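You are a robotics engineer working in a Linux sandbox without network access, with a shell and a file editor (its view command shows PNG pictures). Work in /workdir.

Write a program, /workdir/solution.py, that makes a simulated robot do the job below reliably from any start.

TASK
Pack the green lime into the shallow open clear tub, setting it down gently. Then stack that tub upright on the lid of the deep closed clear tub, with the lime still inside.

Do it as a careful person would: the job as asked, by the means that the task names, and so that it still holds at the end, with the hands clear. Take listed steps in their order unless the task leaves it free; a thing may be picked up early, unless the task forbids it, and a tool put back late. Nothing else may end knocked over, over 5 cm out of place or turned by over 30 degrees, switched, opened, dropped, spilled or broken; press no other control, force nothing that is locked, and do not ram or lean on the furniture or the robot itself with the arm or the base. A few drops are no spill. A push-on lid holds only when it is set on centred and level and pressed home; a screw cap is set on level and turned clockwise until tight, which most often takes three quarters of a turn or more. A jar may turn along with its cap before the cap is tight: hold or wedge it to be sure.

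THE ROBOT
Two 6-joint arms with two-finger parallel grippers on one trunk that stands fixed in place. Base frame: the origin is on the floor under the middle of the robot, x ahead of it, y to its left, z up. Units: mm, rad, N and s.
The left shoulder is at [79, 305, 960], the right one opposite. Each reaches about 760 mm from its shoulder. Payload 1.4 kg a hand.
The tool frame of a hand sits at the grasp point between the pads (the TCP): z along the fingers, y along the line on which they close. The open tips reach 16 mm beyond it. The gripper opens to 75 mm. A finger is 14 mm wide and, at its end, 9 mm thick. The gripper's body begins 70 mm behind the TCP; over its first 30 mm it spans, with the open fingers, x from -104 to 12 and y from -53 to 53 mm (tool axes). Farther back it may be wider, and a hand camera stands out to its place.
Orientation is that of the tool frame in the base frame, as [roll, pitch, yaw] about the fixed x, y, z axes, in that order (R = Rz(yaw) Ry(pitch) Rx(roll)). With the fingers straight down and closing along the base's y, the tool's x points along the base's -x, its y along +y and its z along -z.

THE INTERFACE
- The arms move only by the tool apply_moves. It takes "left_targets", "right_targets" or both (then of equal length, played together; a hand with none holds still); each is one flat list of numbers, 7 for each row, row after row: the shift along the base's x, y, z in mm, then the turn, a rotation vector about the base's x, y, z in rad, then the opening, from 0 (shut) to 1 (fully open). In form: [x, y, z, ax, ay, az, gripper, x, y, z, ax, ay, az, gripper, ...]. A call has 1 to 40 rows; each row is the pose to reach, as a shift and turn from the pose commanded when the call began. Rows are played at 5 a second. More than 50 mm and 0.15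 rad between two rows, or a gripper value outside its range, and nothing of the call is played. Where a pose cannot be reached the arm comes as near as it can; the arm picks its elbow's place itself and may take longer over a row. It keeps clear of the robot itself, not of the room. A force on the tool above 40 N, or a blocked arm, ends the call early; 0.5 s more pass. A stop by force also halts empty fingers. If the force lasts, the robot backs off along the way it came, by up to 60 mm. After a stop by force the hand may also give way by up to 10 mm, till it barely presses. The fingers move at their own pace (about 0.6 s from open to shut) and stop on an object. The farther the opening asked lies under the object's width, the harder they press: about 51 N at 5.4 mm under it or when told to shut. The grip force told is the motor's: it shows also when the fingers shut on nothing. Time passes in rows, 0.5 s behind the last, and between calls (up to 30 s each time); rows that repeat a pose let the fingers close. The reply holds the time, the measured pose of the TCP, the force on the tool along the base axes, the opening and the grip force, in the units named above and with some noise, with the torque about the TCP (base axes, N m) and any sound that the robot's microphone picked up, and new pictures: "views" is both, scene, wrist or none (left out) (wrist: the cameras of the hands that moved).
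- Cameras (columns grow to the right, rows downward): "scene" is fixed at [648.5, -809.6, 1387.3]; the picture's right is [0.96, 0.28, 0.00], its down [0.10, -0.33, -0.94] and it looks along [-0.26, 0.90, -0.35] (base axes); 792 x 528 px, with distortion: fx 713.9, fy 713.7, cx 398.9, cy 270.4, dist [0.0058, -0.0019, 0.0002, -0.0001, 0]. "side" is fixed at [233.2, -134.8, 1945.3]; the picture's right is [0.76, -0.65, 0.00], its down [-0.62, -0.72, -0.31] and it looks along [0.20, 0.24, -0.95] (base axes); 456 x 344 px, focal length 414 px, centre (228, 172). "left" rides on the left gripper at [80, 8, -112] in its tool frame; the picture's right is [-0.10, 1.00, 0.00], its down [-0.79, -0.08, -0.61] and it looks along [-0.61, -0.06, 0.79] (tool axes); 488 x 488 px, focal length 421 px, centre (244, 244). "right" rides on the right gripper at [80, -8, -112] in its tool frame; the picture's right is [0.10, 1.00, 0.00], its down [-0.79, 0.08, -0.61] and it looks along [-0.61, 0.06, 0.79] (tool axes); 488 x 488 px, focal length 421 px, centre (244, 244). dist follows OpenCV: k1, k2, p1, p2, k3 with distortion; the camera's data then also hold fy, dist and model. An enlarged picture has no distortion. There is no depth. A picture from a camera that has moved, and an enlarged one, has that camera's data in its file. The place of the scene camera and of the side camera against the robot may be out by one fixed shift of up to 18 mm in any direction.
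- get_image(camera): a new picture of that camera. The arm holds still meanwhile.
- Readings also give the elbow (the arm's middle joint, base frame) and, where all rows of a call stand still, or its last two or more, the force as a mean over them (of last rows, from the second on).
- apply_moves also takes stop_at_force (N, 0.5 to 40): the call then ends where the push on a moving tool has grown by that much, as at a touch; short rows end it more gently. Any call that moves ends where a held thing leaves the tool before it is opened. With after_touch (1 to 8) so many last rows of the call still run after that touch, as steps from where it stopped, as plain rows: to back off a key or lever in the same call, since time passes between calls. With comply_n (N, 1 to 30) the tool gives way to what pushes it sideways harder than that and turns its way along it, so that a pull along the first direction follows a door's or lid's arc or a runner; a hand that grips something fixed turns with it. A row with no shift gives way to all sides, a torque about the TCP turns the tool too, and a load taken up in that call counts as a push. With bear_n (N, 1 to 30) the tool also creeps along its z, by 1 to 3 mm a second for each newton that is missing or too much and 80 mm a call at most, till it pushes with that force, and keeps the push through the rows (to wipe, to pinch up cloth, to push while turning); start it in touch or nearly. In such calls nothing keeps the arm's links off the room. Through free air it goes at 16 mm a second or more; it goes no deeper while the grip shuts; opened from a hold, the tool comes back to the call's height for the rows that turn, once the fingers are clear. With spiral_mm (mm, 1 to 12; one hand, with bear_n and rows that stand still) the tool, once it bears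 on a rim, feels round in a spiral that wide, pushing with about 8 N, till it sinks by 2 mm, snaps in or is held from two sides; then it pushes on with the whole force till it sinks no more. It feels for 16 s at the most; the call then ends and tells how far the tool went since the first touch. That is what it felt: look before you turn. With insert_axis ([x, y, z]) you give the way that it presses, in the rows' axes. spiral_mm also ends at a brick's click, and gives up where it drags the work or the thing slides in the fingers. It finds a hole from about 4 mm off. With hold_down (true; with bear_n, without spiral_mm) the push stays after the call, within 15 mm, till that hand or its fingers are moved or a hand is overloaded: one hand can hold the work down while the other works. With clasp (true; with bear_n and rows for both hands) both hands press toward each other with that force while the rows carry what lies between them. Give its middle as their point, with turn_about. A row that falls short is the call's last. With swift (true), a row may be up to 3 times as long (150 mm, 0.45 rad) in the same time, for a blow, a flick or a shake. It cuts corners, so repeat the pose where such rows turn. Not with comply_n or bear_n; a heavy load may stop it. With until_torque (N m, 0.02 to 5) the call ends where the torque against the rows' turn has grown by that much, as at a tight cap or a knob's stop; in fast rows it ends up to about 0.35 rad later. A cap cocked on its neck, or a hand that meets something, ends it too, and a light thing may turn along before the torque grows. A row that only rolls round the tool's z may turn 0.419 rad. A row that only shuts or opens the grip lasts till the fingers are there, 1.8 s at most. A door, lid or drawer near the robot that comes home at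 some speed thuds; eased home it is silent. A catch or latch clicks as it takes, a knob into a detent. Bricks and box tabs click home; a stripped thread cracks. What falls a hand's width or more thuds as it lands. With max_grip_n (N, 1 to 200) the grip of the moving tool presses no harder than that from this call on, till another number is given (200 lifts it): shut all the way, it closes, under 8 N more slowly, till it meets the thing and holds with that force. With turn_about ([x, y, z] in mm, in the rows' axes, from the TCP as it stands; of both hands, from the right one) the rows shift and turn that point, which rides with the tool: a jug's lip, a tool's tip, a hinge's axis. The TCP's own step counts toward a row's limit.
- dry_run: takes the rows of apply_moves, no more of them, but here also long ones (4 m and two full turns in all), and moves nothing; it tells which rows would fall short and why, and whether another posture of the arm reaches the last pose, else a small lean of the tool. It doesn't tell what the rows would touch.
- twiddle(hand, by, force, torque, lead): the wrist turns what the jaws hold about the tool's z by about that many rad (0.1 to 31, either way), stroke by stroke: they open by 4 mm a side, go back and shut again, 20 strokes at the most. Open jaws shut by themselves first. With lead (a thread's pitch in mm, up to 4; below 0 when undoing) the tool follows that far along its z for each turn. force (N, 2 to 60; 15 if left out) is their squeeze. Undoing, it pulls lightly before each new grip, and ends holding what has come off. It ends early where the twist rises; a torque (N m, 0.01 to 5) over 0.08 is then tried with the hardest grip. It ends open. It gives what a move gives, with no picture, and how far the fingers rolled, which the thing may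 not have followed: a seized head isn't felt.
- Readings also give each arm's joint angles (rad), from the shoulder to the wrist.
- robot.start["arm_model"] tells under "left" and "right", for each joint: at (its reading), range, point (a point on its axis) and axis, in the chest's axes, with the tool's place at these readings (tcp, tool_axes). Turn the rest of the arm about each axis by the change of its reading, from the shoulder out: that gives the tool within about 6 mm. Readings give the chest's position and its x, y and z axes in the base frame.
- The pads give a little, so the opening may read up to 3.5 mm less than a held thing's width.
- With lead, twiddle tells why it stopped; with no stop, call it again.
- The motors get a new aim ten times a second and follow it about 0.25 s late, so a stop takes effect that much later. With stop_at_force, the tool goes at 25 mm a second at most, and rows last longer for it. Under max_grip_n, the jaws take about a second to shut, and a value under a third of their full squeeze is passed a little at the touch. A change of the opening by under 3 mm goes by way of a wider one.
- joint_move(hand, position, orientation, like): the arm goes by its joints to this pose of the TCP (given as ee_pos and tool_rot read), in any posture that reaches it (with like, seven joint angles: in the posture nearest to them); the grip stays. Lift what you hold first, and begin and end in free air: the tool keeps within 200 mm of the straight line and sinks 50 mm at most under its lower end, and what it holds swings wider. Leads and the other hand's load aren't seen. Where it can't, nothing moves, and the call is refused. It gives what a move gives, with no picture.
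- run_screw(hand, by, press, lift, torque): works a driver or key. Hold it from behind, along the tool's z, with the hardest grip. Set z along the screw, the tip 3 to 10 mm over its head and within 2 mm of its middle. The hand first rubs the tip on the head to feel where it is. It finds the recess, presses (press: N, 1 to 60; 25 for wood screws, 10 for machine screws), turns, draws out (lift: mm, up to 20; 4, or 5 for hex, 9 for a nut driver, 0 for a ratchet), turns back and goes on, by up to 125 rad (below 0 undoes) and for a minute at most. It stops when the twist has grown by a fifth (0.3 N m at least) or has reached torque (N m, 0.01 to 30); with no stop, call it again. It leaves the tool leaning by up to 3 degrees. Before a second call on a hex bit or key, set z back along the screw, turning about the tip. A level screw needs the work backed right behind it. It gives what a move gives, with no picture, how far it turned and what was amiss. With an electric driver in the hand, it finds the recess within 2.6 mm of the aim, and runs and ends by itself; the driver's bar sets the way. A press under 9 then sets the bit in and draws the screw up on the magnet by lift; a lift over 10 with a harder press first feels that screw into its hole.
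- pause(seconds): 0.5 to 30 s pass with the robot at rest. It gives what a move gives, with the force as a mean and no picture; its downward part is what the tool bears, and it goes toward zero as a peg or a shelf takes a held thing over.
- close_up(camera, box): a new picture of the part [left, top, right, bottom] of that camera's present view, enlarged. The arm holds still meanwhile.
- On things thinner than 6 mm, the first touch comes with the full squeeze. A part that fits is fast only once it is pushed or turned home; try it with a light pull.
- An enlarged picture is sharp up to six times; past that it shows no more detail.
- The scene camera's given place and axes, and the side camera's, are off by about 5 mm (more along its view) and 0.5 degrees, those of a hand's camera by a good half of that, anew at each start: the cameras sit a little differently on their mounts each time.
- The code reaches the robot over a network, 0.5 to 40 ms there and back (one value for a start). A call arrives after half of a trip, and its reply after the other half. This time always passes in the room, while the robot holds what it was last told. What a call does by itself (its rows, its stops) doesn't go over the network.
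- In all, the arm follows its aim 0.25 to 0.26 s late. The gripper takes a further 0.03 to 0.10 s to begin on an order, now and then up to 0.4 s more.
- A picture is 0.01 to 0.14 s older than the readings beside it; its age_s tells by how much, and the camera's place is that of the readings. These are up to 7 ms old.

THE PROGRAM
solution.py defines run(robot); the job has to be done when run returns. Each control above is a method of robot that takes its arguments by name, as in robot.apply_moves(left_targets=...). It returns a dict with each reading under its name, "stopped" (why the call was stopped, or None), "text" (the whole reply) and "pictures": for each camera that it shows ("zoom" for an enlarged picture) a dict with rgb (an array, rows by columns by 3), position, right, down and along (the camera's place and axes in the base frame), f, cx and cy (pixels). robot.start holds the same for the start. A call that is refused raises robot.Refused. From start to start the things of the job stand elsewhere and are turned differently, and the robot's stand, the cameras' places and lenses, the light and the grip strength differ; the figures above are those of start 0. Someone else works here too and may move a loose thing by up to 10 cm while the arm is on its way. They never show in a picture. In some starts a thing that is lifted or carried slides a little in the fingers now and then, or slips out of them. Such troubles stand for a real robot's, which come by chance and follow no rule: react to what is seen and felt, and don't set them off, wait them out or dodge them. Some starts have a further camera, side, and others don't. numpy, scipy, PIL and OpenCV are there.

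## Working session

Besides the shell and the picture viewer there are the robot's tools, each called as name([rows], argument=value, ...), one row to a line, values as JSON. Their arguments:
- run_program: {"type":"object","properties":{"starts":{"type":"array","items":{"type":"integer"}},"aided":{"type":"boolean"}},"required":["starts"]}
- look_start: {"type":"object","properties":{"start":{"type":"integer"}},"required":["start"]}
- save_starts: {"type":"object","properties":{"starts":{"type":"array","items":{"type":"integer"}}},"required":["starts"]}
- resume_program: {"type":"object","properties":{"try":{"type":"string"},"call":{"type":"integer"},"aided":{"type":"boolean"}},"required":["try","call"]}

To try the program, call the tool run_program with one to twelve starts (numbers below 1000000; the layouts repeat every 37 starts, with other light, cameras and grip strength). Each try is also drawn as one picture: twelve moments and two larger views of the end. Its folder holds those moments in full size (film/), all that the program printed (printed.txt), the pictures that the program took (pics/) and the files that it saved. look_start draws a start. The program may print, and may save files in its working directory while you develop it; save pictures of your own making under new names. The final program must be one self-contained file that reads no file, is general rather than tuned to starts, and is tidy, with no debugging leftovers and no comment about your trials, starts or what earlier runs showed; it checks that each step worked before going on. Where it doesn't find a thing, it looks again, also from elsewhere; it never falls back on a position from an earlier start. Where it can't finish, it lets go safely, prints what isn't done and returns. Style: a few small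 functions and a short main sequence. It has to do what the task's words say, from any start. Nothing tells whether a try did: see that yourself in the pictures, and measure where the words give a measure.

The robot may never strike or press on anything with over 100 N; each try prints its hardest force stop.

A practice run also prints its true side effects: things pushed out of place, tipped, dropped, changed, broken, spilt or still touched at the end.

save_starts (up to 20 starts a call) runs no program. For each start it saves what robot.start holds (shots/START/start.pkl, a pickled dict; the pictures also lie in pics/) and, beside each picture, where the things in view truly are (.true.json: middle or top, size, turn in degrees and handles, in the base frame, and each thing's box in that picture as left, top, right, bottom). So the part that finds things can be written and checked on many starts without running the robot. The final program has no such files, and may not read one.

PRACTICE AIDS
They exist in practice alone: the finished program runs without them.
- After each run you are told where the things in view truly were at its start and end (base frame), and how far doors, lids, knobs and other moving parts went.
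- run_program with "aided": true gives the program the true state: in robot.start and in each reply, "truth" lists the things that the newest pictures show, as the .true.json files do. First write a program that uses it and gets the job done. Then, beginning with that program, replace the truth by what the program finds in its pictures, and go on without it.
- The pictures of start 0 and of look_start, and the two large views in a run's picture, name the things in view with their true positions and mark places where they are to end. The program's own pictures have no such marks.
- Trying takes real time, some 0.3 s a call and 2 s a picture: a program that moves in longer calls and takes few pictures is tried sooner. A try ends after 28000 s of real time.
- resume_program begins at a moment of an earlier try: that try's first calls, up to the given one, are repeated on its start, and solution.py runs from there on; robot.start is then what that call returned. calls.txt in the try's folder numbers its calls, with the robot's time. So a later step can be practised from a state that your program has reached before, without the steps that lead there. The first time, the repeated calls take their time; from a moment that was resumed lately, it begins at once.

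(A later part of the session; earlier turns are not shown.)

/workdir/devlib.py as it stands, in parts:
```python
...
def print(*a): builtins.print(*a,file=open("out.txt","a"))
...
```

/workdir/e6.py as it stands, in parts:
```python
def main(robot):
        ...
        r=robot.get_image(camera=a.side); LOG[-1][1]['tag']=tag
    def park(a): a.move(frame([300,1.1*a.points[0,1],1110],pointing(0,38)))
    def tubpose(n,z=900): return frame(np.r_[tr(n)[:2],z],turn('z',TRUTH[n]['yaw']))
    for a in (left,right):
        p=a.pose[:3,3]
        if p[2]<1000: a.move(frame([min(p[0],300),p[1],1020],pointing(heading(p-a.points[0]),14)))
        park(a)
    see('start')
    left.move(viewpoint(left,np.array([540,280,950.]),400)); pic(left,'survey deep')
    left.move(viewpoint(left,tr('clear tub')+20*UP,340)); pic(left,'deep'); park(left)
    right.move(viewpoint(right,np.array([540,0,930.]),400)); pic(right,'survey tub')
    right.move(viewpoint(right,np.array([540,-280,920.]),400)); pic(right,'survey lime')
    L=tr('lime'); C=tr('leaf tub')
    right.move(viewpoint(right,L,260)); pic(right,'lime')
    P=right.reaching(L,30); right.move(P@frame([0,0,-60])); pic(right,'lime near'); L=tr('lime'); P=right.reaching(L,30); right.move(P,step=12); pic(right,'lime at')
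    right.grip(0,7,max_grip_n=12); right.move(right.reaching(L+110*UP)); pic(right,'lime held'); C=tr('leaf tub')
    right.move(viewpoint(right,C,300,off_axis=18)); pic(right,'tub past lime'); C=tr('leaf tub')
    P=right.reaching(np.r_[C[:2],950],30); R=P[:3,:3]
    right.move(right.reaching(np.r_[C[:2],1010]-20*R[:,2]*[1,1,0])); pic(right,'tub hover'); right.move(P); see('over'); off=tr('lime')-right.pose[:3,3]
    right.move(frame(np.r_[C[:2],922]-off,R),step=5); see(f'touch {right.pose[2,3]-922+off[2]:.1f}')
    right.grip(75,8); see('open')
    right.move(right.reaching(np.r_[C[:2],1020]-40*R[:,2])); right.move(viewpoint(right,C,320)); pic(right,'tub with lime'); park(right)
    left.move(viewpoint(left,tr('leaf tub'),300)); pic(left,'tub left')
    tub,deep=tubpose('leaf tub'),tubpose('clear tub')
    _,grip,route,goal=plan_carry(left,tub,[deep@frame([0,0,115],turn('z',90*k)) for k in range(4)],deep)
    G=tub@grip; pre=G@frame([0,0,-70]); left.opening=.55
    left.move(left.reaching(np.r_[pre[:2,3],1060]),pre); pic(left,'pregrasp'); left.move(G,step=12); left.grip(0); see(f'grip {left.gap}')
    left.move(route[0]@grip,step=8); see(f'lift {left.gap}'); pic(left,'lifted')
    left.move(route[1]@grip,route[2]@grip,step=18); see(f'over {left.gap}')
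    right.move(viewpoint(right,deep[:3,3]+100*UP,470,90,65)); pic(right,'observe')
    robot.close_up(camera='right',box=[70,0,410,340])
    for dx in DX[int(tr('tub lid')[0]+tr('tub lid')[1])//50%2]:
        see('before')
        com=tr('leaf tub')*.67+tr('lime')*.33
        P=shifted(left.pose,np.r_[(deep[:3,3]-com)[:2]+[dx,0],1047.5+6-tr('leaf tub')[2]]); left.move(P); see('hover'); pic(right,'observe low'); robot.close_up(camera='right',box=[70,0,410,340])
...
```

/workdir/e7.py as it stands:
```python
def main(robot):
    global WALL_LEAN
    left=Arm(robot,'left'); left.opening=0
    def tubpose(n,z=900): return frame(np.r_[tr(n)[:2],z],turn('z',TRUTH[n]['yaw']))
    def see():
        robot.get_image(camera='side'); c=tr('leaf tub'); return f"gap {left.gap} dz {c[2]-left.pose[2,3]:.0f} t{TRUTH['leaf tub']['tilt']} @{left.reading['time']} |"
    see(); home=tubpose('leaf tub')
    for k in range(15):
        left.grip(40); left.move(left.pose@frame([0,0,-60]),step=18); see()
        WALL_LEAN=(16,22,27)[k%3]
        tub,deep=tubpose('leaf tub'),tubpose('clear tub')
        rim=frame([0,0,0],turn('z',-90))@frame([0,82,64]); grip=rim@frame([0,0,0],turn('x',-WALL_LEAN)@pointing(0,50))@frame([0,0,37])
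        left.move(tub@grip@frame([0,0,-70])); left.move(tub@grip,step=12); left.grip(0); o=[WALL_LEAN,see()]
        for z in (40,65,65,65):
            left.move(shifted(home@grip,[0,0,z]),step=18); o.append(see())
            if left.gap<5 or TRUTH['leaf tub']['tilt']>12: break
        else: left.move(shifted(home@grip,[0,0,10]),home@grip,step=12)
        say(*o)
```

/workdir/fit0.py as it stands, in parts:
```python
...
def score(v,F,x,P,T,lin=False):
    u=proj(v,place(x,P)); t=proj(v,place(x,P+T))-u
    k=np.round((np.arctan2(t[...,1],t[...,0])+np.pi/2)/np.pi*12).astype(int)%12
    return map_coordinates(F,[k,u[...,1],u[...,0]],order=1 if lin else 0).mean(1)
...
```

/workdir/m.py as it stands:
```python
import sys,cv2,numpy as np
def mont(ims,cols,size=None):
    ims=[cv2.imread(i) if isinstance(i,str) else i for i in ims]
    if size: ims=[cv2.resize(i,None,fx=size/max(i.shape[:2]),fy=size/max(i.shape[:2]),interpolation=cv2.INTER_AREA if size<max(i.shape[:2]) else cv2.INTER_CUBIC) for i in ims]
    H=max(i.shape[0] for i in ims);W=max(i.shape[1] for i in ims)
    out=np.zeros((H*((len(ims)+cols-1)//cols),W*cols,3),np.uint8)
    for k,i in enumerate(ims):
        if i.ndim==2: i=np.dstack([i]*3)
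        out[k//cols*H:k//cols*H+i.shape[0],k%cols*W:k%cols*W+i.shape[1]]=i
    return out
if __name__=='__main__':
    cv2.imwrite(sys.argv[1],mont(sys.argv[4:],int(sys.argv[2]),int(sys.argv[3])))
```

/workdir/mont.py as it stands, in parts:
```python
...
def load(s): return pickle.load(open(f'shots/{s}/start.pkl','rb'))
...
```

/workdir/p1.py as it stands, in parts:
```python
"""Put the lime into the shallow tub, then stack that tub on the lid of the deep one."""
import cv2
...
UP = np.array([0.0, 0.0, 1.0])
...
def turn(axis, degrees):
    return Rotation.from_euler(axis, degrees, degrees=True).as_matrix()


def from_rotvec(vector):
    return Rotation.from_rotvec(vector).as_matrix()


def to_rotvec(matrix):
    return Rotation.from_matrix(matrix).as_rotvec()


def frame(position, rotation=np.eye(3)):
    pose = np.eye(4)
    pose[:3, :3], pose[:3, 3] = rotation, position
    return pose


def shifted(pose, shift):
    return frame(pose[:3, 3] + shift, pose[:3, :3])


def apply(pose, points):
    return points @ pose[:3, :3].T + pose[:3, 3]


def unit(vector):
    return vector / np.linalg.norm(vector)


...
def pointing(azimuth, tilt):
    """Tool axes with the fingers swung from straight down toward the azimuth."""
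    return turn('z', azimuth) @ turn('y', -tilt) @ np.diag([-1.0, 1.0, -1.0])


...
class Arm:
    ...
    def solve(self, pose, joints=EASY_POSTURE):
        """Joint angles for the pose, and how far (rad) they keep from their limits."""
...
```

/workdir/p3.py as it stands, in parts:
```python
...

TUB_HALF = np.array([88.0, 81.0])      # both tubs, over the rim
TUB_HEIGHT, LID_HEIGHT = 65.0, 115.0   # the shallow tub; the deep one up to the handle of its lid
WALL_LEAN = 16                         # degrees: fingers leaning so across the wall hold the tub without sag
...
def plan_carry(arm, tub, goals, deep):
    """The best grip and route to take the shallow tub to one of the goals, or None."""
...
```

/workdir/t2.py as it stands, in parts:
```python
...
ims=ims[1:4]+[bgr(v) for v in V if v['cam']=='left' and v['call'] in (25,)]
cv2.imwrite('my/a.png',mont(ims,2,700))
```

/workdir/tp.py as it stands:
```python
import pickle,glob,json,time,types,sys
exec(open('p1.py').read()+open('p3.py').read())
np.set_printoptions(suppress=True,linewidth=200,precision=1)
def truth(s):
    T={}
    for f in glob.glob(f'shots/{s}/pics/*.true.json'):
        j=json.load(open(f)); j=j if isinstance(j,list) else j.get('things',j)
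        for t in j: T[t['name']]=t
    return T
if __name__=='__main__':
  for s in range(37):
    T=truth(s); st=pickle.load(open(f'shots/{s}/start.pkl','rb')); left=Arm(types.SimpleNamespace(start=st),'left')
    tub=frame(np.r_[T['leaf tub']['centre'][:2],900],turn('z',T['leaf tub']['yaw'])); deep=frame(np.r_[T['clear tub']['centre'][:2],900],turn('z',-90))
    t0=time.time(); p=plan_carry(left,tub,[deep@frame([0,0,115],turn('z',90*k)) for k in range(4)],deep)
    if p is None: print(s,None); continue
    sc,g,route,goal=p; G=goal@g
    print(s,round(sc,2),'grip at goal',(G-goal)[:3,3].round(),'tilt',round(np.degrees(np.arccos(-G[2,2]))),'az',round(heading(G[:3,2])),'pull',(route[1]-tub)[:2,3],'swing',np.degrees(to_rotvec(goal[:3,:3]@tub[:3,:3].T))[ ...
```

resume_program(try="runs/011_start3", call=43, aided=true)

```text
start 3: the program ran to its end; ended at 310 s after 236 calls; force stops 0; side effects: leaf tub is still touched; picture: runs/015_start3/film.png
truly, at the start (base frame, mm): lime middle [580.0, -266.0, 923.0], turned 150.0 degrees; leaf tub middle [540.0, -37.0, 932.0], turned 118.0 degrees; tub lid middle [540.0, 330.0, 1006.0], turned -90.0 degrees; clear tub middle [540.0, 330.0, 950.0], turned -90.0 degrees; cloth drawer middle [577.0, 88.0, 731.0], slid to 0.0 (shut 0.0, open 380.0); sponge middle [715.0, -420.0, 916.0]; chicory leaf middle [503.0, 670.0, 907.0], turned -88.0 degrees; hard cheese middle [716.0, -152.0, 918.0], turned -75.0 degrees
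truly, at the end (base frame, mm): lime middle [512.0, -3.0, 931.0], turned 180.0 degrees; leaf tub middle [538.0, -38.0, 943.0], turned 118.0 degrees; tub lid middle [540.0, 330.0, 1006.0], turned -90.0 degrees; dial middle [750.0, -30.0, 948.0], turned to 0.0 degrees (shut 0.0, open 355.0); kitchen timer middle [750.0, -30.0, 917.0], turned -90.0 degrees; hard cheese middle [716.0, -152.0, 918.0], turned -75.0 degrees; clear tub middle [540.0, 330.0, 950.0], turned -90.0 degrees; stewed tomato middle [823.0, 93.0, 915.0], turned -63.0 degrees; stewed tomato middle [846.0, 55.0, 916.0], turned 0.0 degrees; tomato dish middle [845.0, 80.0, 916.0], turned -90.0 degrees; stewed tomato middle [867.0, 93.0, 917.0], turned 148.0 degrees; wooden board middle [810.0, 340.0, 911.0], turned -90.0 degrees
truly, parts that move: cloth drawer slides from 0 (shut) to 380 (open) mm: 0 at the start, 0 to 0 on the way, 0 at the end; dial turns from 0 (shut) to 355 (open) degrees: 0 at the start, 0 to 0 on the way, 0 at the end
```

```bash
cd /workdir; cat runs/015*/out.txt
```

```text
16 gap 12.8 dz -7 t0 @79.0 | gap 12.8 dz -13 t4 @80.5 | gap 12.8 dz -9 t0 @82.0 | gap 12.8 dz -9 t1 @83.2 | gap 12.8 dz -8 t0 @84.3 |
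22 gap 13.0 dz -11 t1 @94.9 | gap 13.0 dz -16 t3 @96.5 | gap 13.0 dz -12 t1 @98.0 | gap 13.0 dz -11 t1 @99.1 | gap 13.0 dz -11 t1 @100.3 |
27 gap 12.8 dz -2 t6 @111.0 | gap 12.7 dz -35 t4 @112.6 | gap 12.7 dz -36 t5 @113.9 | gap 12.7 dz -33 t4 @115.1 | gap 12.7 dz -33 t3 @116.2 |
16 gap 13.1 dz -10 t0 @127.8 | gap 13.1 dz -16 t5 @129.3 | gap 13.1 dz -11 t1 @130.8 | gap 13.1 dz -11 t1 @132.0 | gap 13.1 dz -11 t0 @133.1 |
22 gap 13.1 dz -8 t1 @143.9 | gap 13.1 dz -15 t3 @145.4 | gap 11.4 dz -61 t18 @147.0 |
27 gap 13.3 dz 2 t8 @156.0 | gap 13.3 dz -3 t6 @157.5 | gap 13.3 dz -0 t8 @159.1 | gap 13.3 dz 1 t8 @160.2 | gap 13.3 dz 1 t8 @161.3 |
16 gap 13.0 dz -10 t1 @173.1 | gap 12.5 dz -37 t0 @174.7 | gap 12.5 dz -35 t1 @176.2 | gap 12.5 dz -35 t2 @177.3 | gap 12.5 dz -35 t2 @178.5 |
22 gap 12.9 dz -6 t2 @189.2 | gap 12.9 dz -10 t2 @190.8 | gap 12.8 dz -12 t2 @192.3 | gap 12.8 dz -13 t1 @193.5 | gap 12.8 dz -12 t2 @194.6 |
27 gap 12.9 dz -2 t7 @205.4 | gap 12.9 dz -6 t4 @206.9 | gap 12.9 dz -2 t7 @208.4 | gap 12.9 dz -3 t6 @209.6 | gap 12.9 dz -2 t7 @210.7 |
16 gap 12.9 dz -10 t0 @221.9 | gap 12.5 dz -41 t1 @223.4 | gap 12.5 dz -42 t2 @224.8 | gap 12.5 dz -39 t1 @225.9 | gap 12.5 dz -37 t2 @227.1 |
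22 gap 12.8 dz -6 t2 @237.6 | gap 12.8 dz -10 t2 @239.2 | gap 12.8 dz -5 t3 @240.7 | gap 12.8 dz -6 t2 @241.8 | gap 12.8 dz -5 t2 @243.0 |
27 gap 13.3 dz -2 t6 @254.0 | gap 13.3 dz -7 t4 @255.5 | gap 13.3 dz -4 t6 @257.0 | gap 13.3 dz -4 t6 @258.2 | gap 13.3 dz -3 t6 @259.3 |
16 gap 12.8 dz -10 t0 @270.7 | gap 12.8 dz -16 t4 @272.2 | gap 12.8 dz -11 t0 @273.8 | gap 12.8 dz -13 t1 @274.9 | gap 12.8 dz -11 t0 @276.0 |
22 gap 12.8 dz -6 t3 @287.0 | gap 12.8 dz -13 t3 @288.5 | gap 12.8 dz -8 t2 @290.1 | gap 12.8 dz -8 t2 @291.2 | gap 12.8 dz -8 t2 @292.3 |
27 gap 13.1 dz -2 t7 @302.9 | gap 13.1 dz -7 t4 @304.4 | gap 13.1 dz -4 t6 @306.0 | gap 13.1 dz -4 t6 @307.1 | gap 13.1 dz -2 t6 @308.2 |
```

```bash
cd /workdir; python - <<'E'
s=open('e7.py').read()
s=s.replace("    for k in range(15):","    deep=tubpose('clear tub'); grip=plan_carry(left,home,[deep@frame([0,0,115],turn('z',90*k)) for k in range(4)],deep)[1]\n    for k in range(12):")
s=s.replace("        WALL_LEAN=(16,22,27)[k%3]\n","").replace("        rim=frame([0,0,0],turn('z',-90))@frame([0,82,64]); grip=rim@frame([0,0,0],turn('x',-WALL_LEAN)@pointing(0,50))@frame([0,0,37])\n","").replace("(40,65,65,65)","(40,65,65)")
open('e7.py','w').write(s)
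E
cat p1.py p3.py dev.py e7.py > solution.py
```

```text
(no output)
```

resume_program(try="runs/011_start5", call=43, aided=true)

```text
start 5: the program ran to its end; ended at 245 s after 166 calls; force stops 0; side effects: leaf tub is still touched; picture: runs/016_start5/film.png
truly, at the start (base frame, mm): lime middle [615.0, -263.0, 923.0], turned -111.0 degrees; leaf tub middle [482.0, -53.0, 932.0], turned 24.0 degrees; tub lid middle [540.0, 230.0, 1006.0], turned -90.0 degrees; clear tub middle [540.0, 230.0, 950.0], turned -90.0 degrees; baking drawer middle [577.0, 522.0, 731.0], slid to 0.0 (shut 0.0, open 380.0); chicory leaf middle [583.0, 570.0, 906.0], turned -88.0 degrees; hard cheese middle [716.0, -252.0, 918.0], turned -75.0 degrees; cloth drawer middle [577.0, -12.0, 731.0], slid to 0.0 (shut 0.0, open 380.0)
truly, at the end (base frame, mm): lime middle [492.0, -78.0, 928.0], turned -107.0 degrees; leaf tub middle [478.0, -48.0, 933.0], turned 24.0 degrees; tub lid middle [540.0, 230.0, 1006.0], turned -90.0 degrees; clear tub middle [540.0, 230.0, 950.0], turned -90.0 degrees; cloth drawer middle [577.0, -12.0, 731.0], slid to 0.0 (shut 0.0, open 380.0); dial middle [750.0, -130.0, 948.0], turned to 0.0 degrees (shut 0.0, open 355.0); kitchen timer middle [750.0, -130.0, 917.0], turned -90.0 degrees; stewed tomato middle [823.0, -7.0, 915.0], turned -63.0 degrees; tomato dish middle [845.0, -20.0, 916.0], turned -90.0 degrees; hard cheese middle [716.0, -252.0, 918.0], turned -75.0 degrees; stewed tomato middle [846.0, -45.0, 916.0], turned 0.0 degrees; stewed tomato middle [867.0, -7.0, 917.0], turned 148.0 degrees; wooden board middle [810.0, 240.0, 911.0], turned -90.0 degrees
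truly, parts that move: baking drawer slides from 0 (shut) to 380 (open) mm: 0 at the start, 0 to 0 on the way, 0 at the end; cloth drawer slides from 0 (shut) to 380 (open) mm: 0 at the start, 0 to 0 on the way, 0 at the end; dial turns from 0 (shut) to 355 (open) degrees: 0 at the start, 0 to 0 on the way, 0 at the end
```

resume_program(try="runs/011_start2", call=43, aided=true)

```text
start 2: the program ran to its end; ended at 257 s after 169 calls; force stops 0; side effects: leaf tub is still touched; picture: runs/017_start2/film.png
truly, at the start (base frame, mm): lime middle [654.0, -348.0, 923.0], turned -159.0 degrees; leaf tub middle [561.0, -111.0, 932.0], turned -104.0 degrees; tub lid middle [590.0, 280.0, 1006.0], turned -90.0 degrees; clear tub middle [590.0, 280.0, 950.0], turned -90.0 degrees; chicory leaf middle [553.0, 620.0, 907.0], turned -88.0 degrees; cloth drawer middle [627.0, 38.0, 731.0], slid to 0.0 (shut 0.0, open 380.0); baking drawer middle [627.0, 572.0, 731.0], slid to 0.0 (shut 0.0, open 380.0)
truly, at the end (base frame, mm): lime middle [582.0, -124.0, 941.0], turned -107.0 degrees; leaf tub middle [585.0, -106.0, 949.0], turned -102.0 degrees; tub lid middle [590.0, 280.0, 1006.0], turned -90.0 degrees; dial middle [800.0, -80.0, 948.0], turned to 0.0 degrees (shut 0.0, open 355.0); kitchen timer middle [800.0, -80.0, 917.0], turned -90.0 degrees; hard cheese middle [766.0, -202.0, 918.0], turned -75.0 degrees; cloth drawer middle [627.0, 38.0, 731.0], slid to 0.0 (shut 0.0, open 380.0); stewed tomato middle [873.0, 43.0, 915.0], turned -63.0 degrees; stewed tomato middle [896.0, 5.0, 916.0], turned 0.0 degrees; tomato dish middle [895.0, 30.0, 916.0], turned -90.0 degrees; stewed tomato middle [917.0, 43.0, 917.0],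 turned 148.0 degrees; clear tub middle [590.0, 280.0, 950.0], turned -90.0 degrees; wooden board middle [860.0, 290.0, 911.0], turned -90.0 degrees; measuring jug middle [1040.0, -70.0, 972.0], turned 110.0 degrees; steel mixing bowl middle [960.0, -340.0, 962.0], turned -90.0 degrees
truly, parts that move: cloth drawer slides from 0 (shut) to 380 (open) mm: 0 at the start, 0 to 0 on the way, 0 at the end; baking drawer slides from 0 (shut) to 380 (open) mm: 0 at the start, 0 to 0 on the way, 0 at the end; dial turns from 0 (shut) to 355 (open) degrees: 0 at the start, 0 to 0 on the way, 0 at the end
```

```bash
cd /workdir; cat runs/016*/out.txt runs/017*/out.txt | sed 's/gap 1[23].. //g; s/@[0-9.]* //g' | paste - -
```

```text
16 dz -10 t0 | dz -16 t4 | dz -13 t1 | dz -13 t1 |	16 dz -8 t0 | dz -14 t4 | dz -53 t11 | dz -54 t12 |
16 dz -10 t0 | dz -13 t4 | dz -11 t0 | dz -10 t0 |	16 dz -9 t0 | dz -14 t4 | dz -63 t14 |
16 dz -13 t0 | dz -20 t5 | dz -15 t1 | dz -15 t1 |	16 dz -8 t0 | dz -18 t7 | dz -15 t4 | dz -14 t3 |
16 dz -10 t0 | dz -16 t4 | dz -13 t1 | dz -12 t0 |	16 dz -9 t0 | dz -14 t4 | dz -11 t1 | dz -11 t1 |
16 dz -8 t0 | dz -13 t3 | dz -11 t0 | dz -10 t1 |	16 dz -8 t0 | dz -13 t4 | dz -10 t1 | dz -9 t1 |
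16 dz -9 t0 | dz -15 t4 | dz -12 t1 | dz -12 t0 |	16 dz -10 t0 | dz -16 t4 | dz -13 t1 | dz -12 t1 |
16 dz -14 t0 | dz -16 t5 | dz -28 t4 | dz -20 t0 |	16 dz -17 t0 | dz -19 t5 | dz -39 t4 | dz -22 t1 |
16 dz -12 t0 | dz -16 t3 | dz -32 t5 | dz -20 t2 |	16 dz -9 t0 | dz -12 t4 | dz -35 t3 | dz -19 t4 |
16 dz -14 t0 | dz -16 t5 | dz -59 t5 | dz -21 t3 |	16 dz -14 t0 | dz -16 t4 | dz -20 t2 | dz -20 t1 |
16 dz -12 t0 | dz -15 t5 | dz -50 t5 | dz -18 t2 |	16 dz -13 t0 | dz -15 t4 | dz -51 t6 | dz -18 t3 |
16 dz -14 t0 | dz -15 t4 | dz -54 t5 | dz -19 t4 |	16 dz -9 t0 | dz -12 t4 | dz -54 t7 | dz -25 t8 |
16 dz -11 t0 | dz -12 t3 | dz -13 t2 | dz -22 t2 |	16 dz -7 t0 | dz -10 t2 | dz -9 t1 | dz -22 t2 |
```

```bash
cd /workdir; cat > data2.py <<'E'
import pickle,glob,numpy as np,cv2
from m import mont
def bgr(p): return np.ascontiguousarray(p['rgb'][:,:,::-1])
def tagged(run):
    log=pickle.load(open(f'{run}/log.pkl','rb')); T={}; out=[]; tag=None
    for i,(n,k,r) in enumerate(log):
        for t in r.get('truth',[]): T[t['name']]=t
        if 'left_ee_pos' in r: last=r
        if 'tag' in k or n=='close_up':
            tag=k.get('tag',tag); p=dict(list(r['pictures'].values())[0]); p.update(tag=tag+(' zoom' if n=='close_up' else ''),T=dict(T),run=run,call=i,cam=k['camera'],reply={a:b for a,b in last.items() if a not in('pictures','truth')}); out.append(p)
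    return out
def allpics(pats=('runs/010*','runs/011*')): return [p for pat in pats for r in sorted(glob.glob(pat)) for p in tagged(r)]
E
cat > t.py <<'E'
from data2 import *
V=tagged('runs/011_start12')
ims=[]
for v in V:
    if v['tag'] in ('survey deep','survey tub','survey lime','lime near','tub past lime','tub hover','tub left','pregrasp','lifted'):
        im=bgr(v); cv2.putText(im,v['tag'],(5,480),0,.7,(0,255,255),2); ims.append(im)
cv2.imwrite('my/a.png',mont(ims,3,430))
E
python t.py
```

```text
(no output)
```

View /workdir/my/a.png

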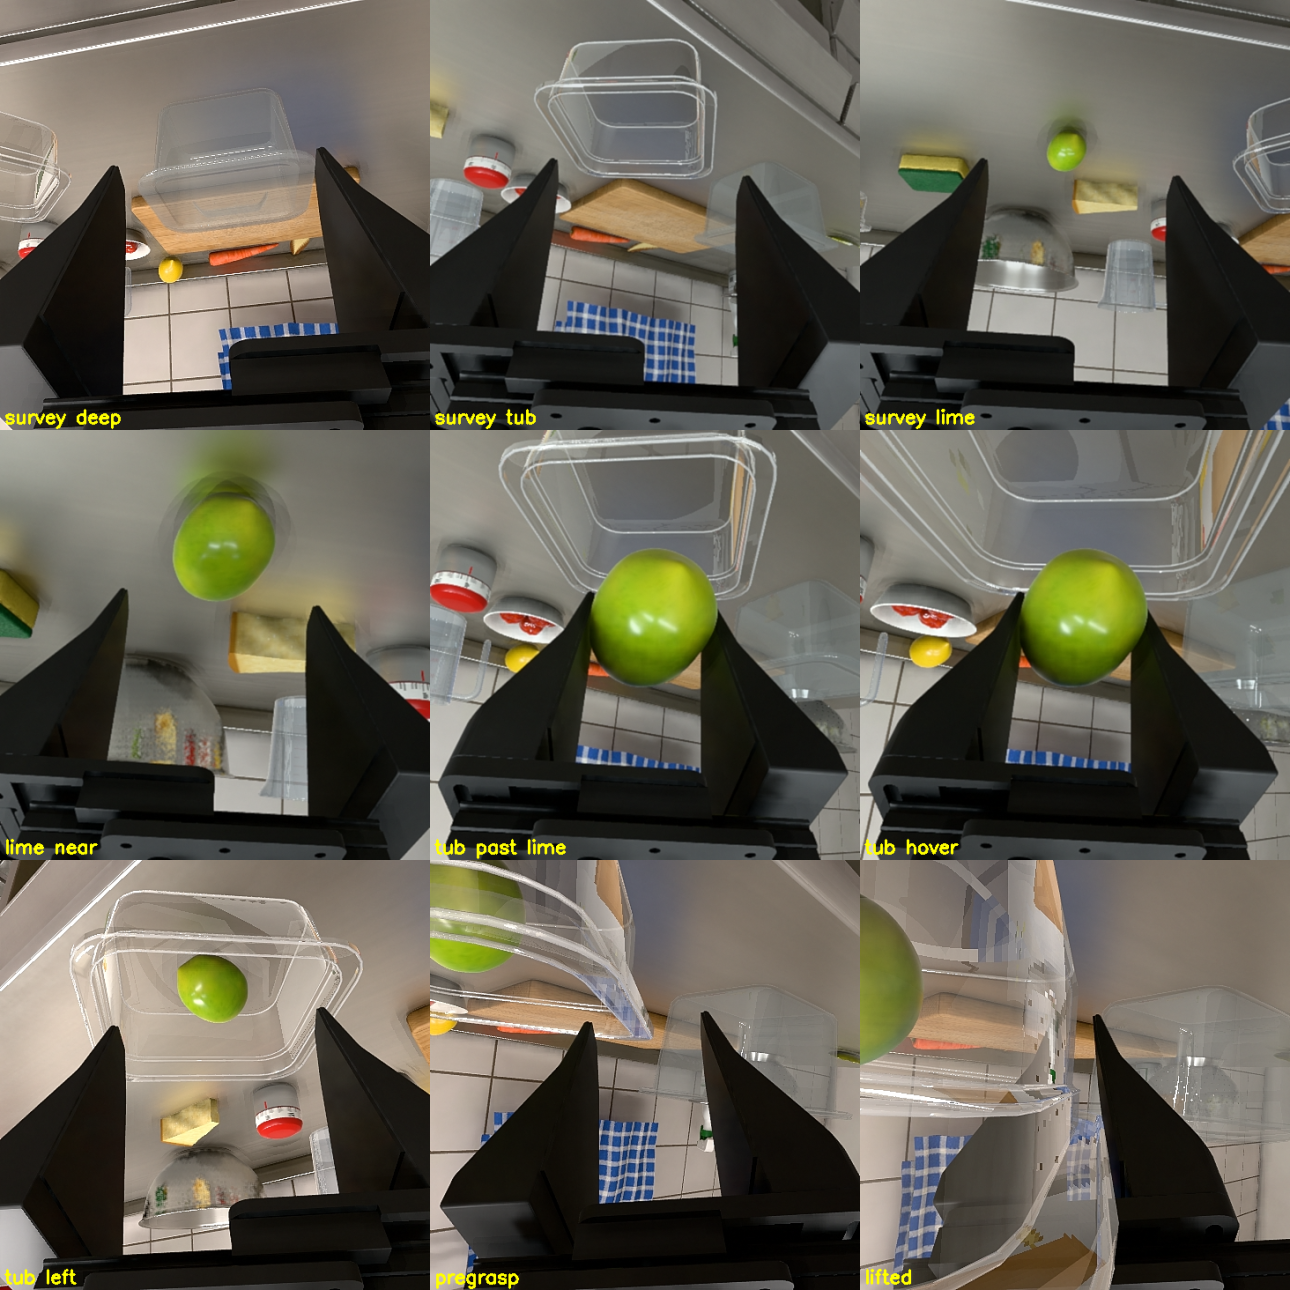

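```bash
cd /workdir; cat > t.py <<'E'
from data2 import *
ims=[]
for s,tag in ((2,'observe zoom'),(5,'observe zoom'),(10,'deep')):
    v=[v for v in tagged(f'runs/011_start{s}') if v['tag']==tag][0]
    g=np.log(cv2.GaussianBlur(v['rgb'].astype(np.float32),(0,0),1.2)+15)
    c=g[...,2]-g[...,0]; l=g.mean(2)
    n=lambda a,k:np.clip(128+k*a,0,255).astype(np.uint8)
    ims+=[bgr(v),n(c-np.median(c),600),n(l-cv2.GaussianBlur(l,(0,0),12),900)]
cv2.imwrite('my/a.png',mont(ims,3))
E
python t.py
```

```text
(no output)
```

View /workdir/my/a.png

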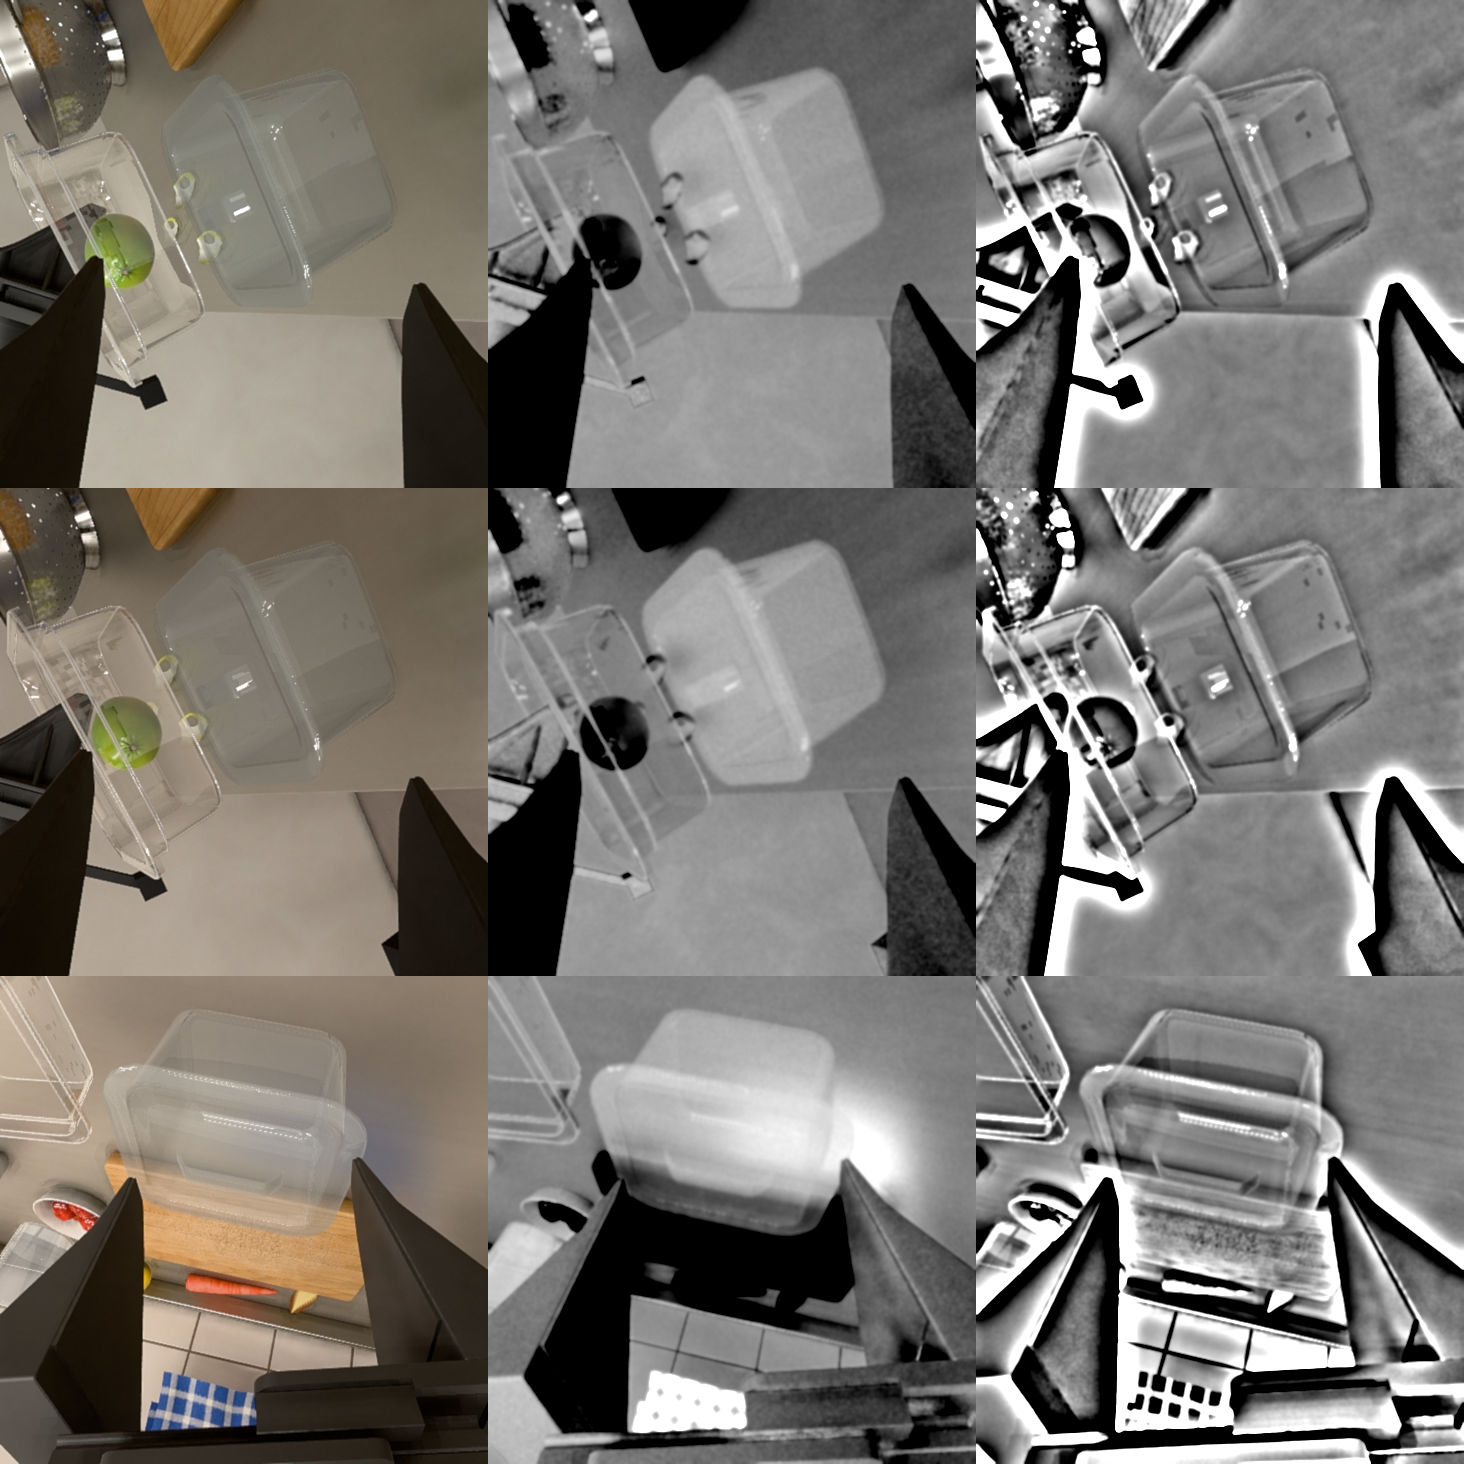

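```bash
cd /workdir; cat > p2.py <<'E'
# ---------------------------------------------------------------- seeing

TUB_HALF = np.array([88.0, 81.0])      # both tubs, over the rim
DIRECTIONS = np.arange(24) * np.pi / 12


def ring(inset, radius, height):
    """Points and tangents of a rounded rectangle that lies so far inside a tub's rim."""
    points, tangents = [], []
    along, arc = np.linspace(-0.9, 0.9, 10), np.exp(1j * np.radians([11, 34, 56, 79]))
    for side in range(4):
        a, b = np.roll(TUB_HALF, side) - inset - radius
        points += list(np.r_[a + radius + 1j * b * along, a + 1j * b + radius * arc] * 1j ** side)
        tangents += list(np.r_[0 * along + 1j, 1j * arc] * 1j ** side)
    return np.array([[(p.real, p.imag, height) for p in points], [(t.real, t.imag, 0) for t in tangents]])


class Shallow:
    """The open tub shows as four bright lines."""
    name, least_score = 'shallow tub', 0.25
    rings = np.hstack([ring(0.7, 28.5, 64.2), ring(10.6, 26, 64.6), ring(10.9, 25.5, 49.4), ring(18.7, 23.6, 2.5)])

    @classmethod
    def outline(cls, eye):
        return cls.rings

    @staticmethod
    def edges(rgb, scale):
        sigma = max(0.8, 0.85 * scale)
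        grey = cv2.GaussianBlur(np.log(rgb.mean(2) + 15), (0, 0), sigma)
        xx, xy, yy = (cv2.Sobel(grey, -1, *order) * sigma ** 2 / 4 for order in ((2, 0), (1, 1), (0, 2)))
        across = [-(np.sin(a) ** 2 * xx - np.sin(2 * a) * xy + np.cos(a) ** 2 * yy) for a in DIRECTIONS]
        ridge = np.maximum([c - 2 * np.abs(xx + yy + c) for c in across], 0, dtype=np.float32)
        return ridge / (ridge + 0.03)


class Deep:
    """The closed tub is milky: its silhouette is bluer than what lies behind it."""
    name, least_score = 'deep tub', 0.25
    lid, foot, neck = ring(0, 27, 100), ring(20, 22, 2), ring(12, 25, 90)

    @classmethod
    def outline(cls, eye):
        facing = np.cross(eye - cls.foot[0], cls.foot[1])[:, 2] > 0
        bearing = np.angle(((cls.foot[0] - eye) @ [1, 1j, 0]) / (-eye @ [1, 1j, 0]))
        parts = [cls.lid, cls.foot[:, facing]]
        for corner, sense in ((bearing.argmin(), 1), (bearing.argmax(), -1)):
            wall = cls.neck[0, corner] - cls.foot[0, corner]
            parts.append([cls.foot[0, corner] + np.outer(np.linspace(0.1, 0.7, 7), wall), [sense * unit(wall)] * 7])
        points, tangents = np.hstack(parts)
        tangents[:len(cls.lid[0])] *= -1
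        return np.array([points, -tangents])

    @staticmethod
    def edges(rgb, scale):
        sigma = max(1.2, 1.3 * scale)
        tint = cv2.GaussianBlur(np.log((rgb[..., 2] + 15) / (rgb[..., 0] + 15)), (0, 0), sigma)
        x, y = (cv2.Sobel(tint, -1, *order) * sigma / 8 for order in ((1, 0), (0, 1)))
        step = np.maximum([np.sin(a) * x - np.cos(a) * y - 1.5 * np.abs(np.cos(a) * x + np.sin(a) * y)
                           for a in DIRECTIONS], 0, dtype=np.float32)
        return step / (step + 0.02)


def project(picture, points):
    """Pixels, as complex numbers."""
    x, y, depth = np.moveaxis((points - picture['position']) @ np.transpose(
        [picture['right'], picture['down'], picture['along']]), -1, 0)
    return picture['cx'] + 1j * picture['cy'] + picture['f'] * (x + 1j * y) / np.maximum(depth, 1)


def sample(maps, pixels, directions):
    """The edge strength at the pixels for lines that run in these directions; none outside the picture."""
    layer = np.rint(np.angle(directions) * 12 / np.pi).astype(int) % 24
    row, column = (np.clip(np.rint(v).astype(int), 0, n - 1) for v, n in zip((pixels.imag, pixels.real), maps.shape[1:]))
    return maps[layer, row, column]


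def fit_outline(picture, shape, maps, pose, scale):
    """Pull the shape's outline onto the nearest edges; return how well it then lies, and its pose."""
    offsets = np.linspace(-2.5, 2.5, 31)
    for reach in (5, 4, 3, 3, 2, 2, 1.5, 1.5, 1, 1):
        points, tangents = shape.outline(apply(np.linalg.inv(pose), picture['position']))
        pixels = project(picture, apply(pose, points))
        along = project(picture, apply(pose, points + tangents)) - pixels
        normal = 1j * along / np.abs(along)
        strength = sample(maps, pixels[:, None] + np.outer(normal, offsets * reach * scale), along[:, None])
        pull = strength ** 2 * np.exp(-offsets ** 2 / 2)
        weight, peak = pull.max(1), pull * (pull > 0.7 * pull.max(1, keepdims=True)) + 1e-9
        miss = reach * (peak @ offsets) / peak.sum(1)
        nudges = [frame(0.1 * v[:3], from_rotvec(0.001 * v[3:])) for v in np.eye(6)]
        jacobian = np.array([((project(picture, apply(pose @ nudge, points)) - pixels) / normal).real
                             for nudge in nudges]).T / scale
        step = np.linalg.solve(jacobian.T * weight @ jacobian + 3e-5 * np.eye(6), jacobian.T @ (weight * miss))
        pose = pose @ frame(0.1 * step[:3], from_rotvec(0.001 * step[3:]))
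    return strength[:, 15].mean(), pose


def find_tub(picture, shape, guess, spread, yaws=range(0, 180, 10), heights=(-24, -12, 0, 12, 24)):
    """The pose of a tub (origin: the middle of its bottom) within spread mm of the guess, and its score."""
    scale = picture['f'] / np.linalg.norm(guess[:3, 3] + 50 * UP - picture['position'])
    maps = shape.edges(picture['rgb'].astype(np.float32), scale)
    maps[:, [0, -1]] = maps[:, :, [0, -1]] = 0
    wide = np.array([cv2.GaussianBlur(cv2.dilate(m, np.ones((int(2 * scale) * 2 + 1,) * 2)), (0, 0), 2 * scale)
                     for m in maps])
    wide[:, [0, -1]] = wide[:, :, [0, -1]] = 0
    grid = np.arange(-spread, spread + 1, 7)
    shifts = np.stack(np.meshgrid(grid, grid, heights), -1).reshape(-1, 3)
    middles = project(picture, guess[:3, 3] + 50 * UP + shifts) / len(maps[0])
    shifts = shifts[(np.abs(middles.real - 0.5) < 0.5) & (np.abs(middles.imag - 0.5) < 0.5)]
    candidates = []
    for yaw in yaws if len(shifts) else ():
        pose = guess @ frame(np.zeros(3), turn('z', yaw))
        points, tangents = shape.outline(apply(np.linalg.inv(pose), picture['position']))[:, ::2]
        pixels = project(picture, apply(pose, points) + shifts[:, None])
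        along = project(picture, apply(pose, points + tangents) + shifts[:, None]) - pixels
        scores = sample(wide, pixels, along).mean(1)
        for height in heights:
            best = np.argmax(scores * (shifts[:, 2] == height))
            candidates.append((scores[best], shifted(pose, shifts[best])))
    fits = [fit_outline(picture, shape, maps, pose, scale) for _, pose in sorted(candidates, key=lambda c: -c[0])[:16]]
    return max(fits, key=lambda fit: fit[0], default=(0, guess))


E
python - <<'E'
s=open('/workdir/p3.py').read()
s=s.replace("TUB_HALF = np.array([88.0, 81.0])      # both tubs, over the rim\n","")
open('/workdir/p3.py','w').write(s)
s=open('/workdir/tp.py').read()
s=s.replace("open('p1.py').read()+","open('p1.py').read()+open('p2.py').read()+")
open('/workdir/tp.py','w').write(s)
E
cat > vis.py <<'E'
from tp import *
from data2 import *
def tpose(v,n):
    t=v['T'][n]; return frame(np.r_[t['centre'][:2],t['centre'][2]-(50 if n=='clear tub' else 32.5)],turn('z',t['yaw']))
def draw(v,items,sc=1.5):
    im=cv2.resize(bgr(v),None,fx=sc,fy=sc,interpolation=cv2.INTER_CUBIC)
    for shape,pose in items:
        P,T=shape.outline(apply(np.linalg.inv(pose),v['position']))
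        for u in project(v,apply(pose,P)): cv2.circle(im,(int((u.real+.5)*sc*8-4),int((u.imag+.5)*sc*8-4)),9,(0,0,255),-1,cv2.LINE_AA,3)
    return im
def dif(P,T):
    return (P-T)[:3,3].round(),np.degrees(to_rotvec(min([P[:3,:3]@turn('z',a)@T[:3,:3].T for a in (0,180)],key=lambda R:-np.trace(R)))).round(1)
E
cat > t.py <<'E'
from vis import *
V=allpics(); ims=[]
for tag in ('deep','observe zoom'):
  for v in [v for v in V if v['tag']==tag][:6]:
    T=tpose(v,'clear tub'); t0=time.time(); sc,P=find_tub(v,Deep,T,60,yaws=(-10,0,10)); print(tag,round(sc,2),*dif(P,T),round(time.time()-t0,1)); ims.append(draw(v,[(Deep,P)]))
cv2.imwrite('my/a.png',mont(ims[:2]+ims[6:8],2))
E
python t.py
```

```text
deep 0.35 [ -8.  -2. -14.] [-2.7  2.7  3.4] 0.7
deep 0.33 [-4. -1. -9.] [-1.3  3.   1.1] 0.6
deep 0.37 [  2. -11.  -3.] [-2.5  0.5 -0.8] 0.6
deep 0.39 [ 6.  6. -6.] [ 3.5  2.1 -1.7] 0.6
deep 0.31 [19. -3. 20.] [ 0.4 -5.7  0. ] 0.6
deep 0.33 [ 6.  3. 13.] [-0.5 -2.3 -1.2] 0.6
observe zoom 0.19 [ 6. -8. -3.] [-1.2 -3.1  4.8] 0.6
observe zoom 0.17 [ 2. 60. 19.] [ 4.8 -3.9  1.5] 0.5
observe zoom 0.22 [-17.   8.  -3.] [ 2.6  4.9 -2.5] 0.5
observe zoom 0.21 [ -6.  -6. -10.] [-1.1  5.2 -0.9] 0.5
observe zoom 0.22 [ 5. 10. 17.] [ 1.3 -2.6  2.1] 0.5
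observe zoom 0.17 [-69. -26.  21.] [-1.1  5.2 13.6] 0.5
```

View /workdir/my/a.png

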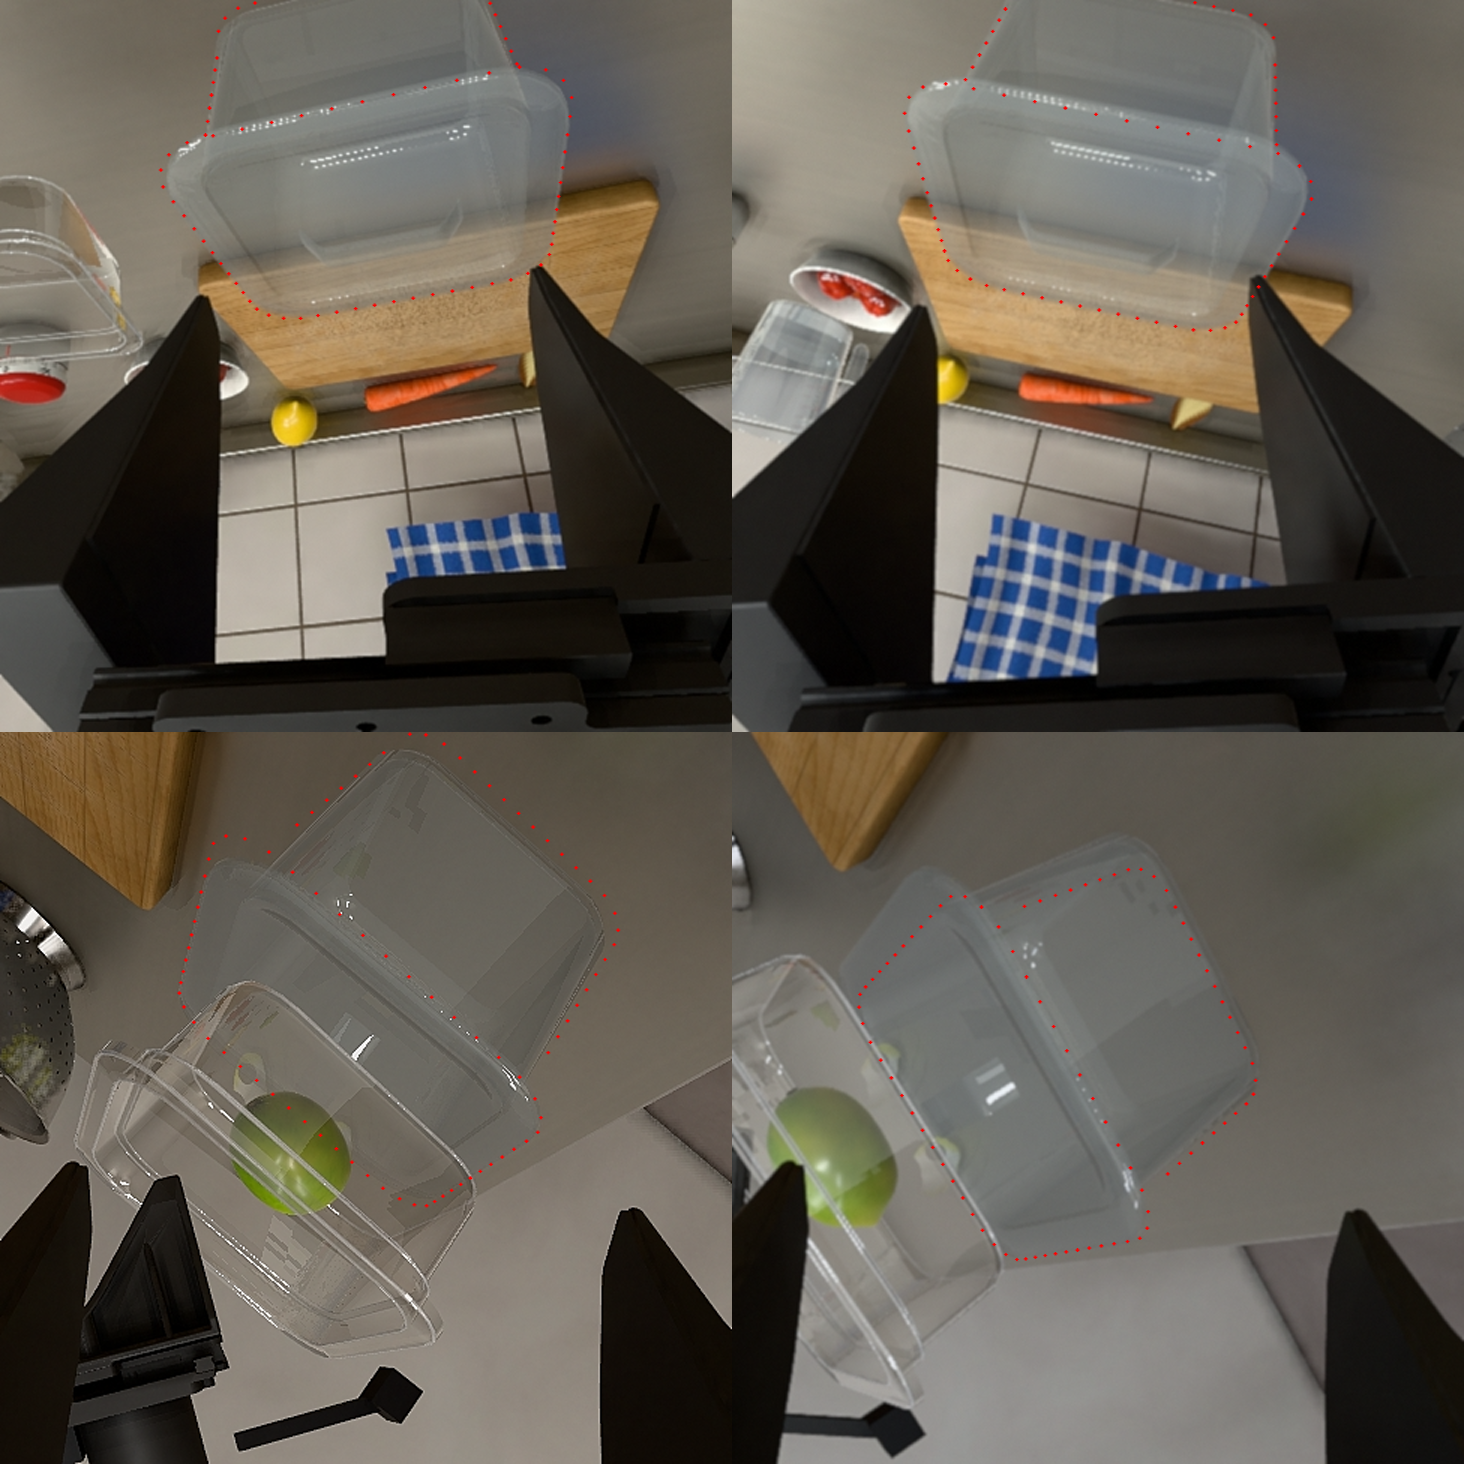

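```bash
cd /workdir; cat > t.py <<'E'
from vis import *
V=allpics(); ims=[]
print(V[0]['T']['tub lid'],V[0]['T']['clear tub'])
for tag in ('deep','survey deep'):
  for v in [v for v in V if v['tag']==tag][:3]:
    T=tpose(v,'clear tub'); sc,P=find_tub(v,Deep,T,60,yaws=(-10,0,10))
    scale=v['f']/np.linalg.norm(T[:3,3]-v['position']); maps=Deep.edges(v['rgb'].astype(np.float32),scale)
    pts,tan=Deep.outline(apply(np.linalg.inv(P),v['position'])); u=project(v,apply(P,pts)); a=project(v,apply(P,pts+tan))-u
    f=lambda s:''.join(str(int(x*10)) for x in s)
    for sg in (1,-1):
        s=sample(maps,u,sg*a); print(sg,f(s[:56]),f(s[56:-14]),f(s[-14:]))
E
python t.py
```

```text
{'name': 'tub lid', 'centre': [490.0, 280.0, 1006.0], 'size': [176.0, 162.0, 18.0], 'yaw': -90.0, 'tilt': 0, 'foot_top_z': [997.0, 1015.0], 'handles': [[490.0, 280.0, 1013.0]]} {'name': 'clear tub', 'centre': [490.0, 280.0, 950.0], 'size': [176.0, 162.0, 100.0], 'yaw': -90.0, 'tilt': 0, 'foot_top_z': [900.0, 1000.0]}
1 44567887886778876777777882888888976000000000001112004210 0000000000000000 00000000134442
-1 00000000000000000000000000000000000044000001000000000000 0000000000002013 44444411000000
1 54556888877788767777777786777300876000000000001100003334 0000000000000000 00000000233444
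-1 00000000000000000000000000000000000005211000000000000000 3302320000000000 33443300000000
1 54557888888587777777777878888888975021010002000122036301 1010100000000000 00000000030122
-1 00000000000000000000000000000000000000000000000000000000 0000000000000000 54334210000000
1 45578888887847777777777786878888898600000000100000000413 00000000000000000 00000000046666
-1 00000000000000000000000000000000000001334000000000000000 10000000000000003 34444401300000
1 54788777887677677777777774067778889764000000110100103344 40000000000000000 00000005666665
-1 00000000000000000000000000000000000000044000000000000000 00000001011112000 55434340000000
1 66898888888377777777777007788888889987000000000000000346 20010000000000000 00000005555555
-1 00000000000000000000000000000000000000000000101221100000 00000000000000021 21224430000000
```

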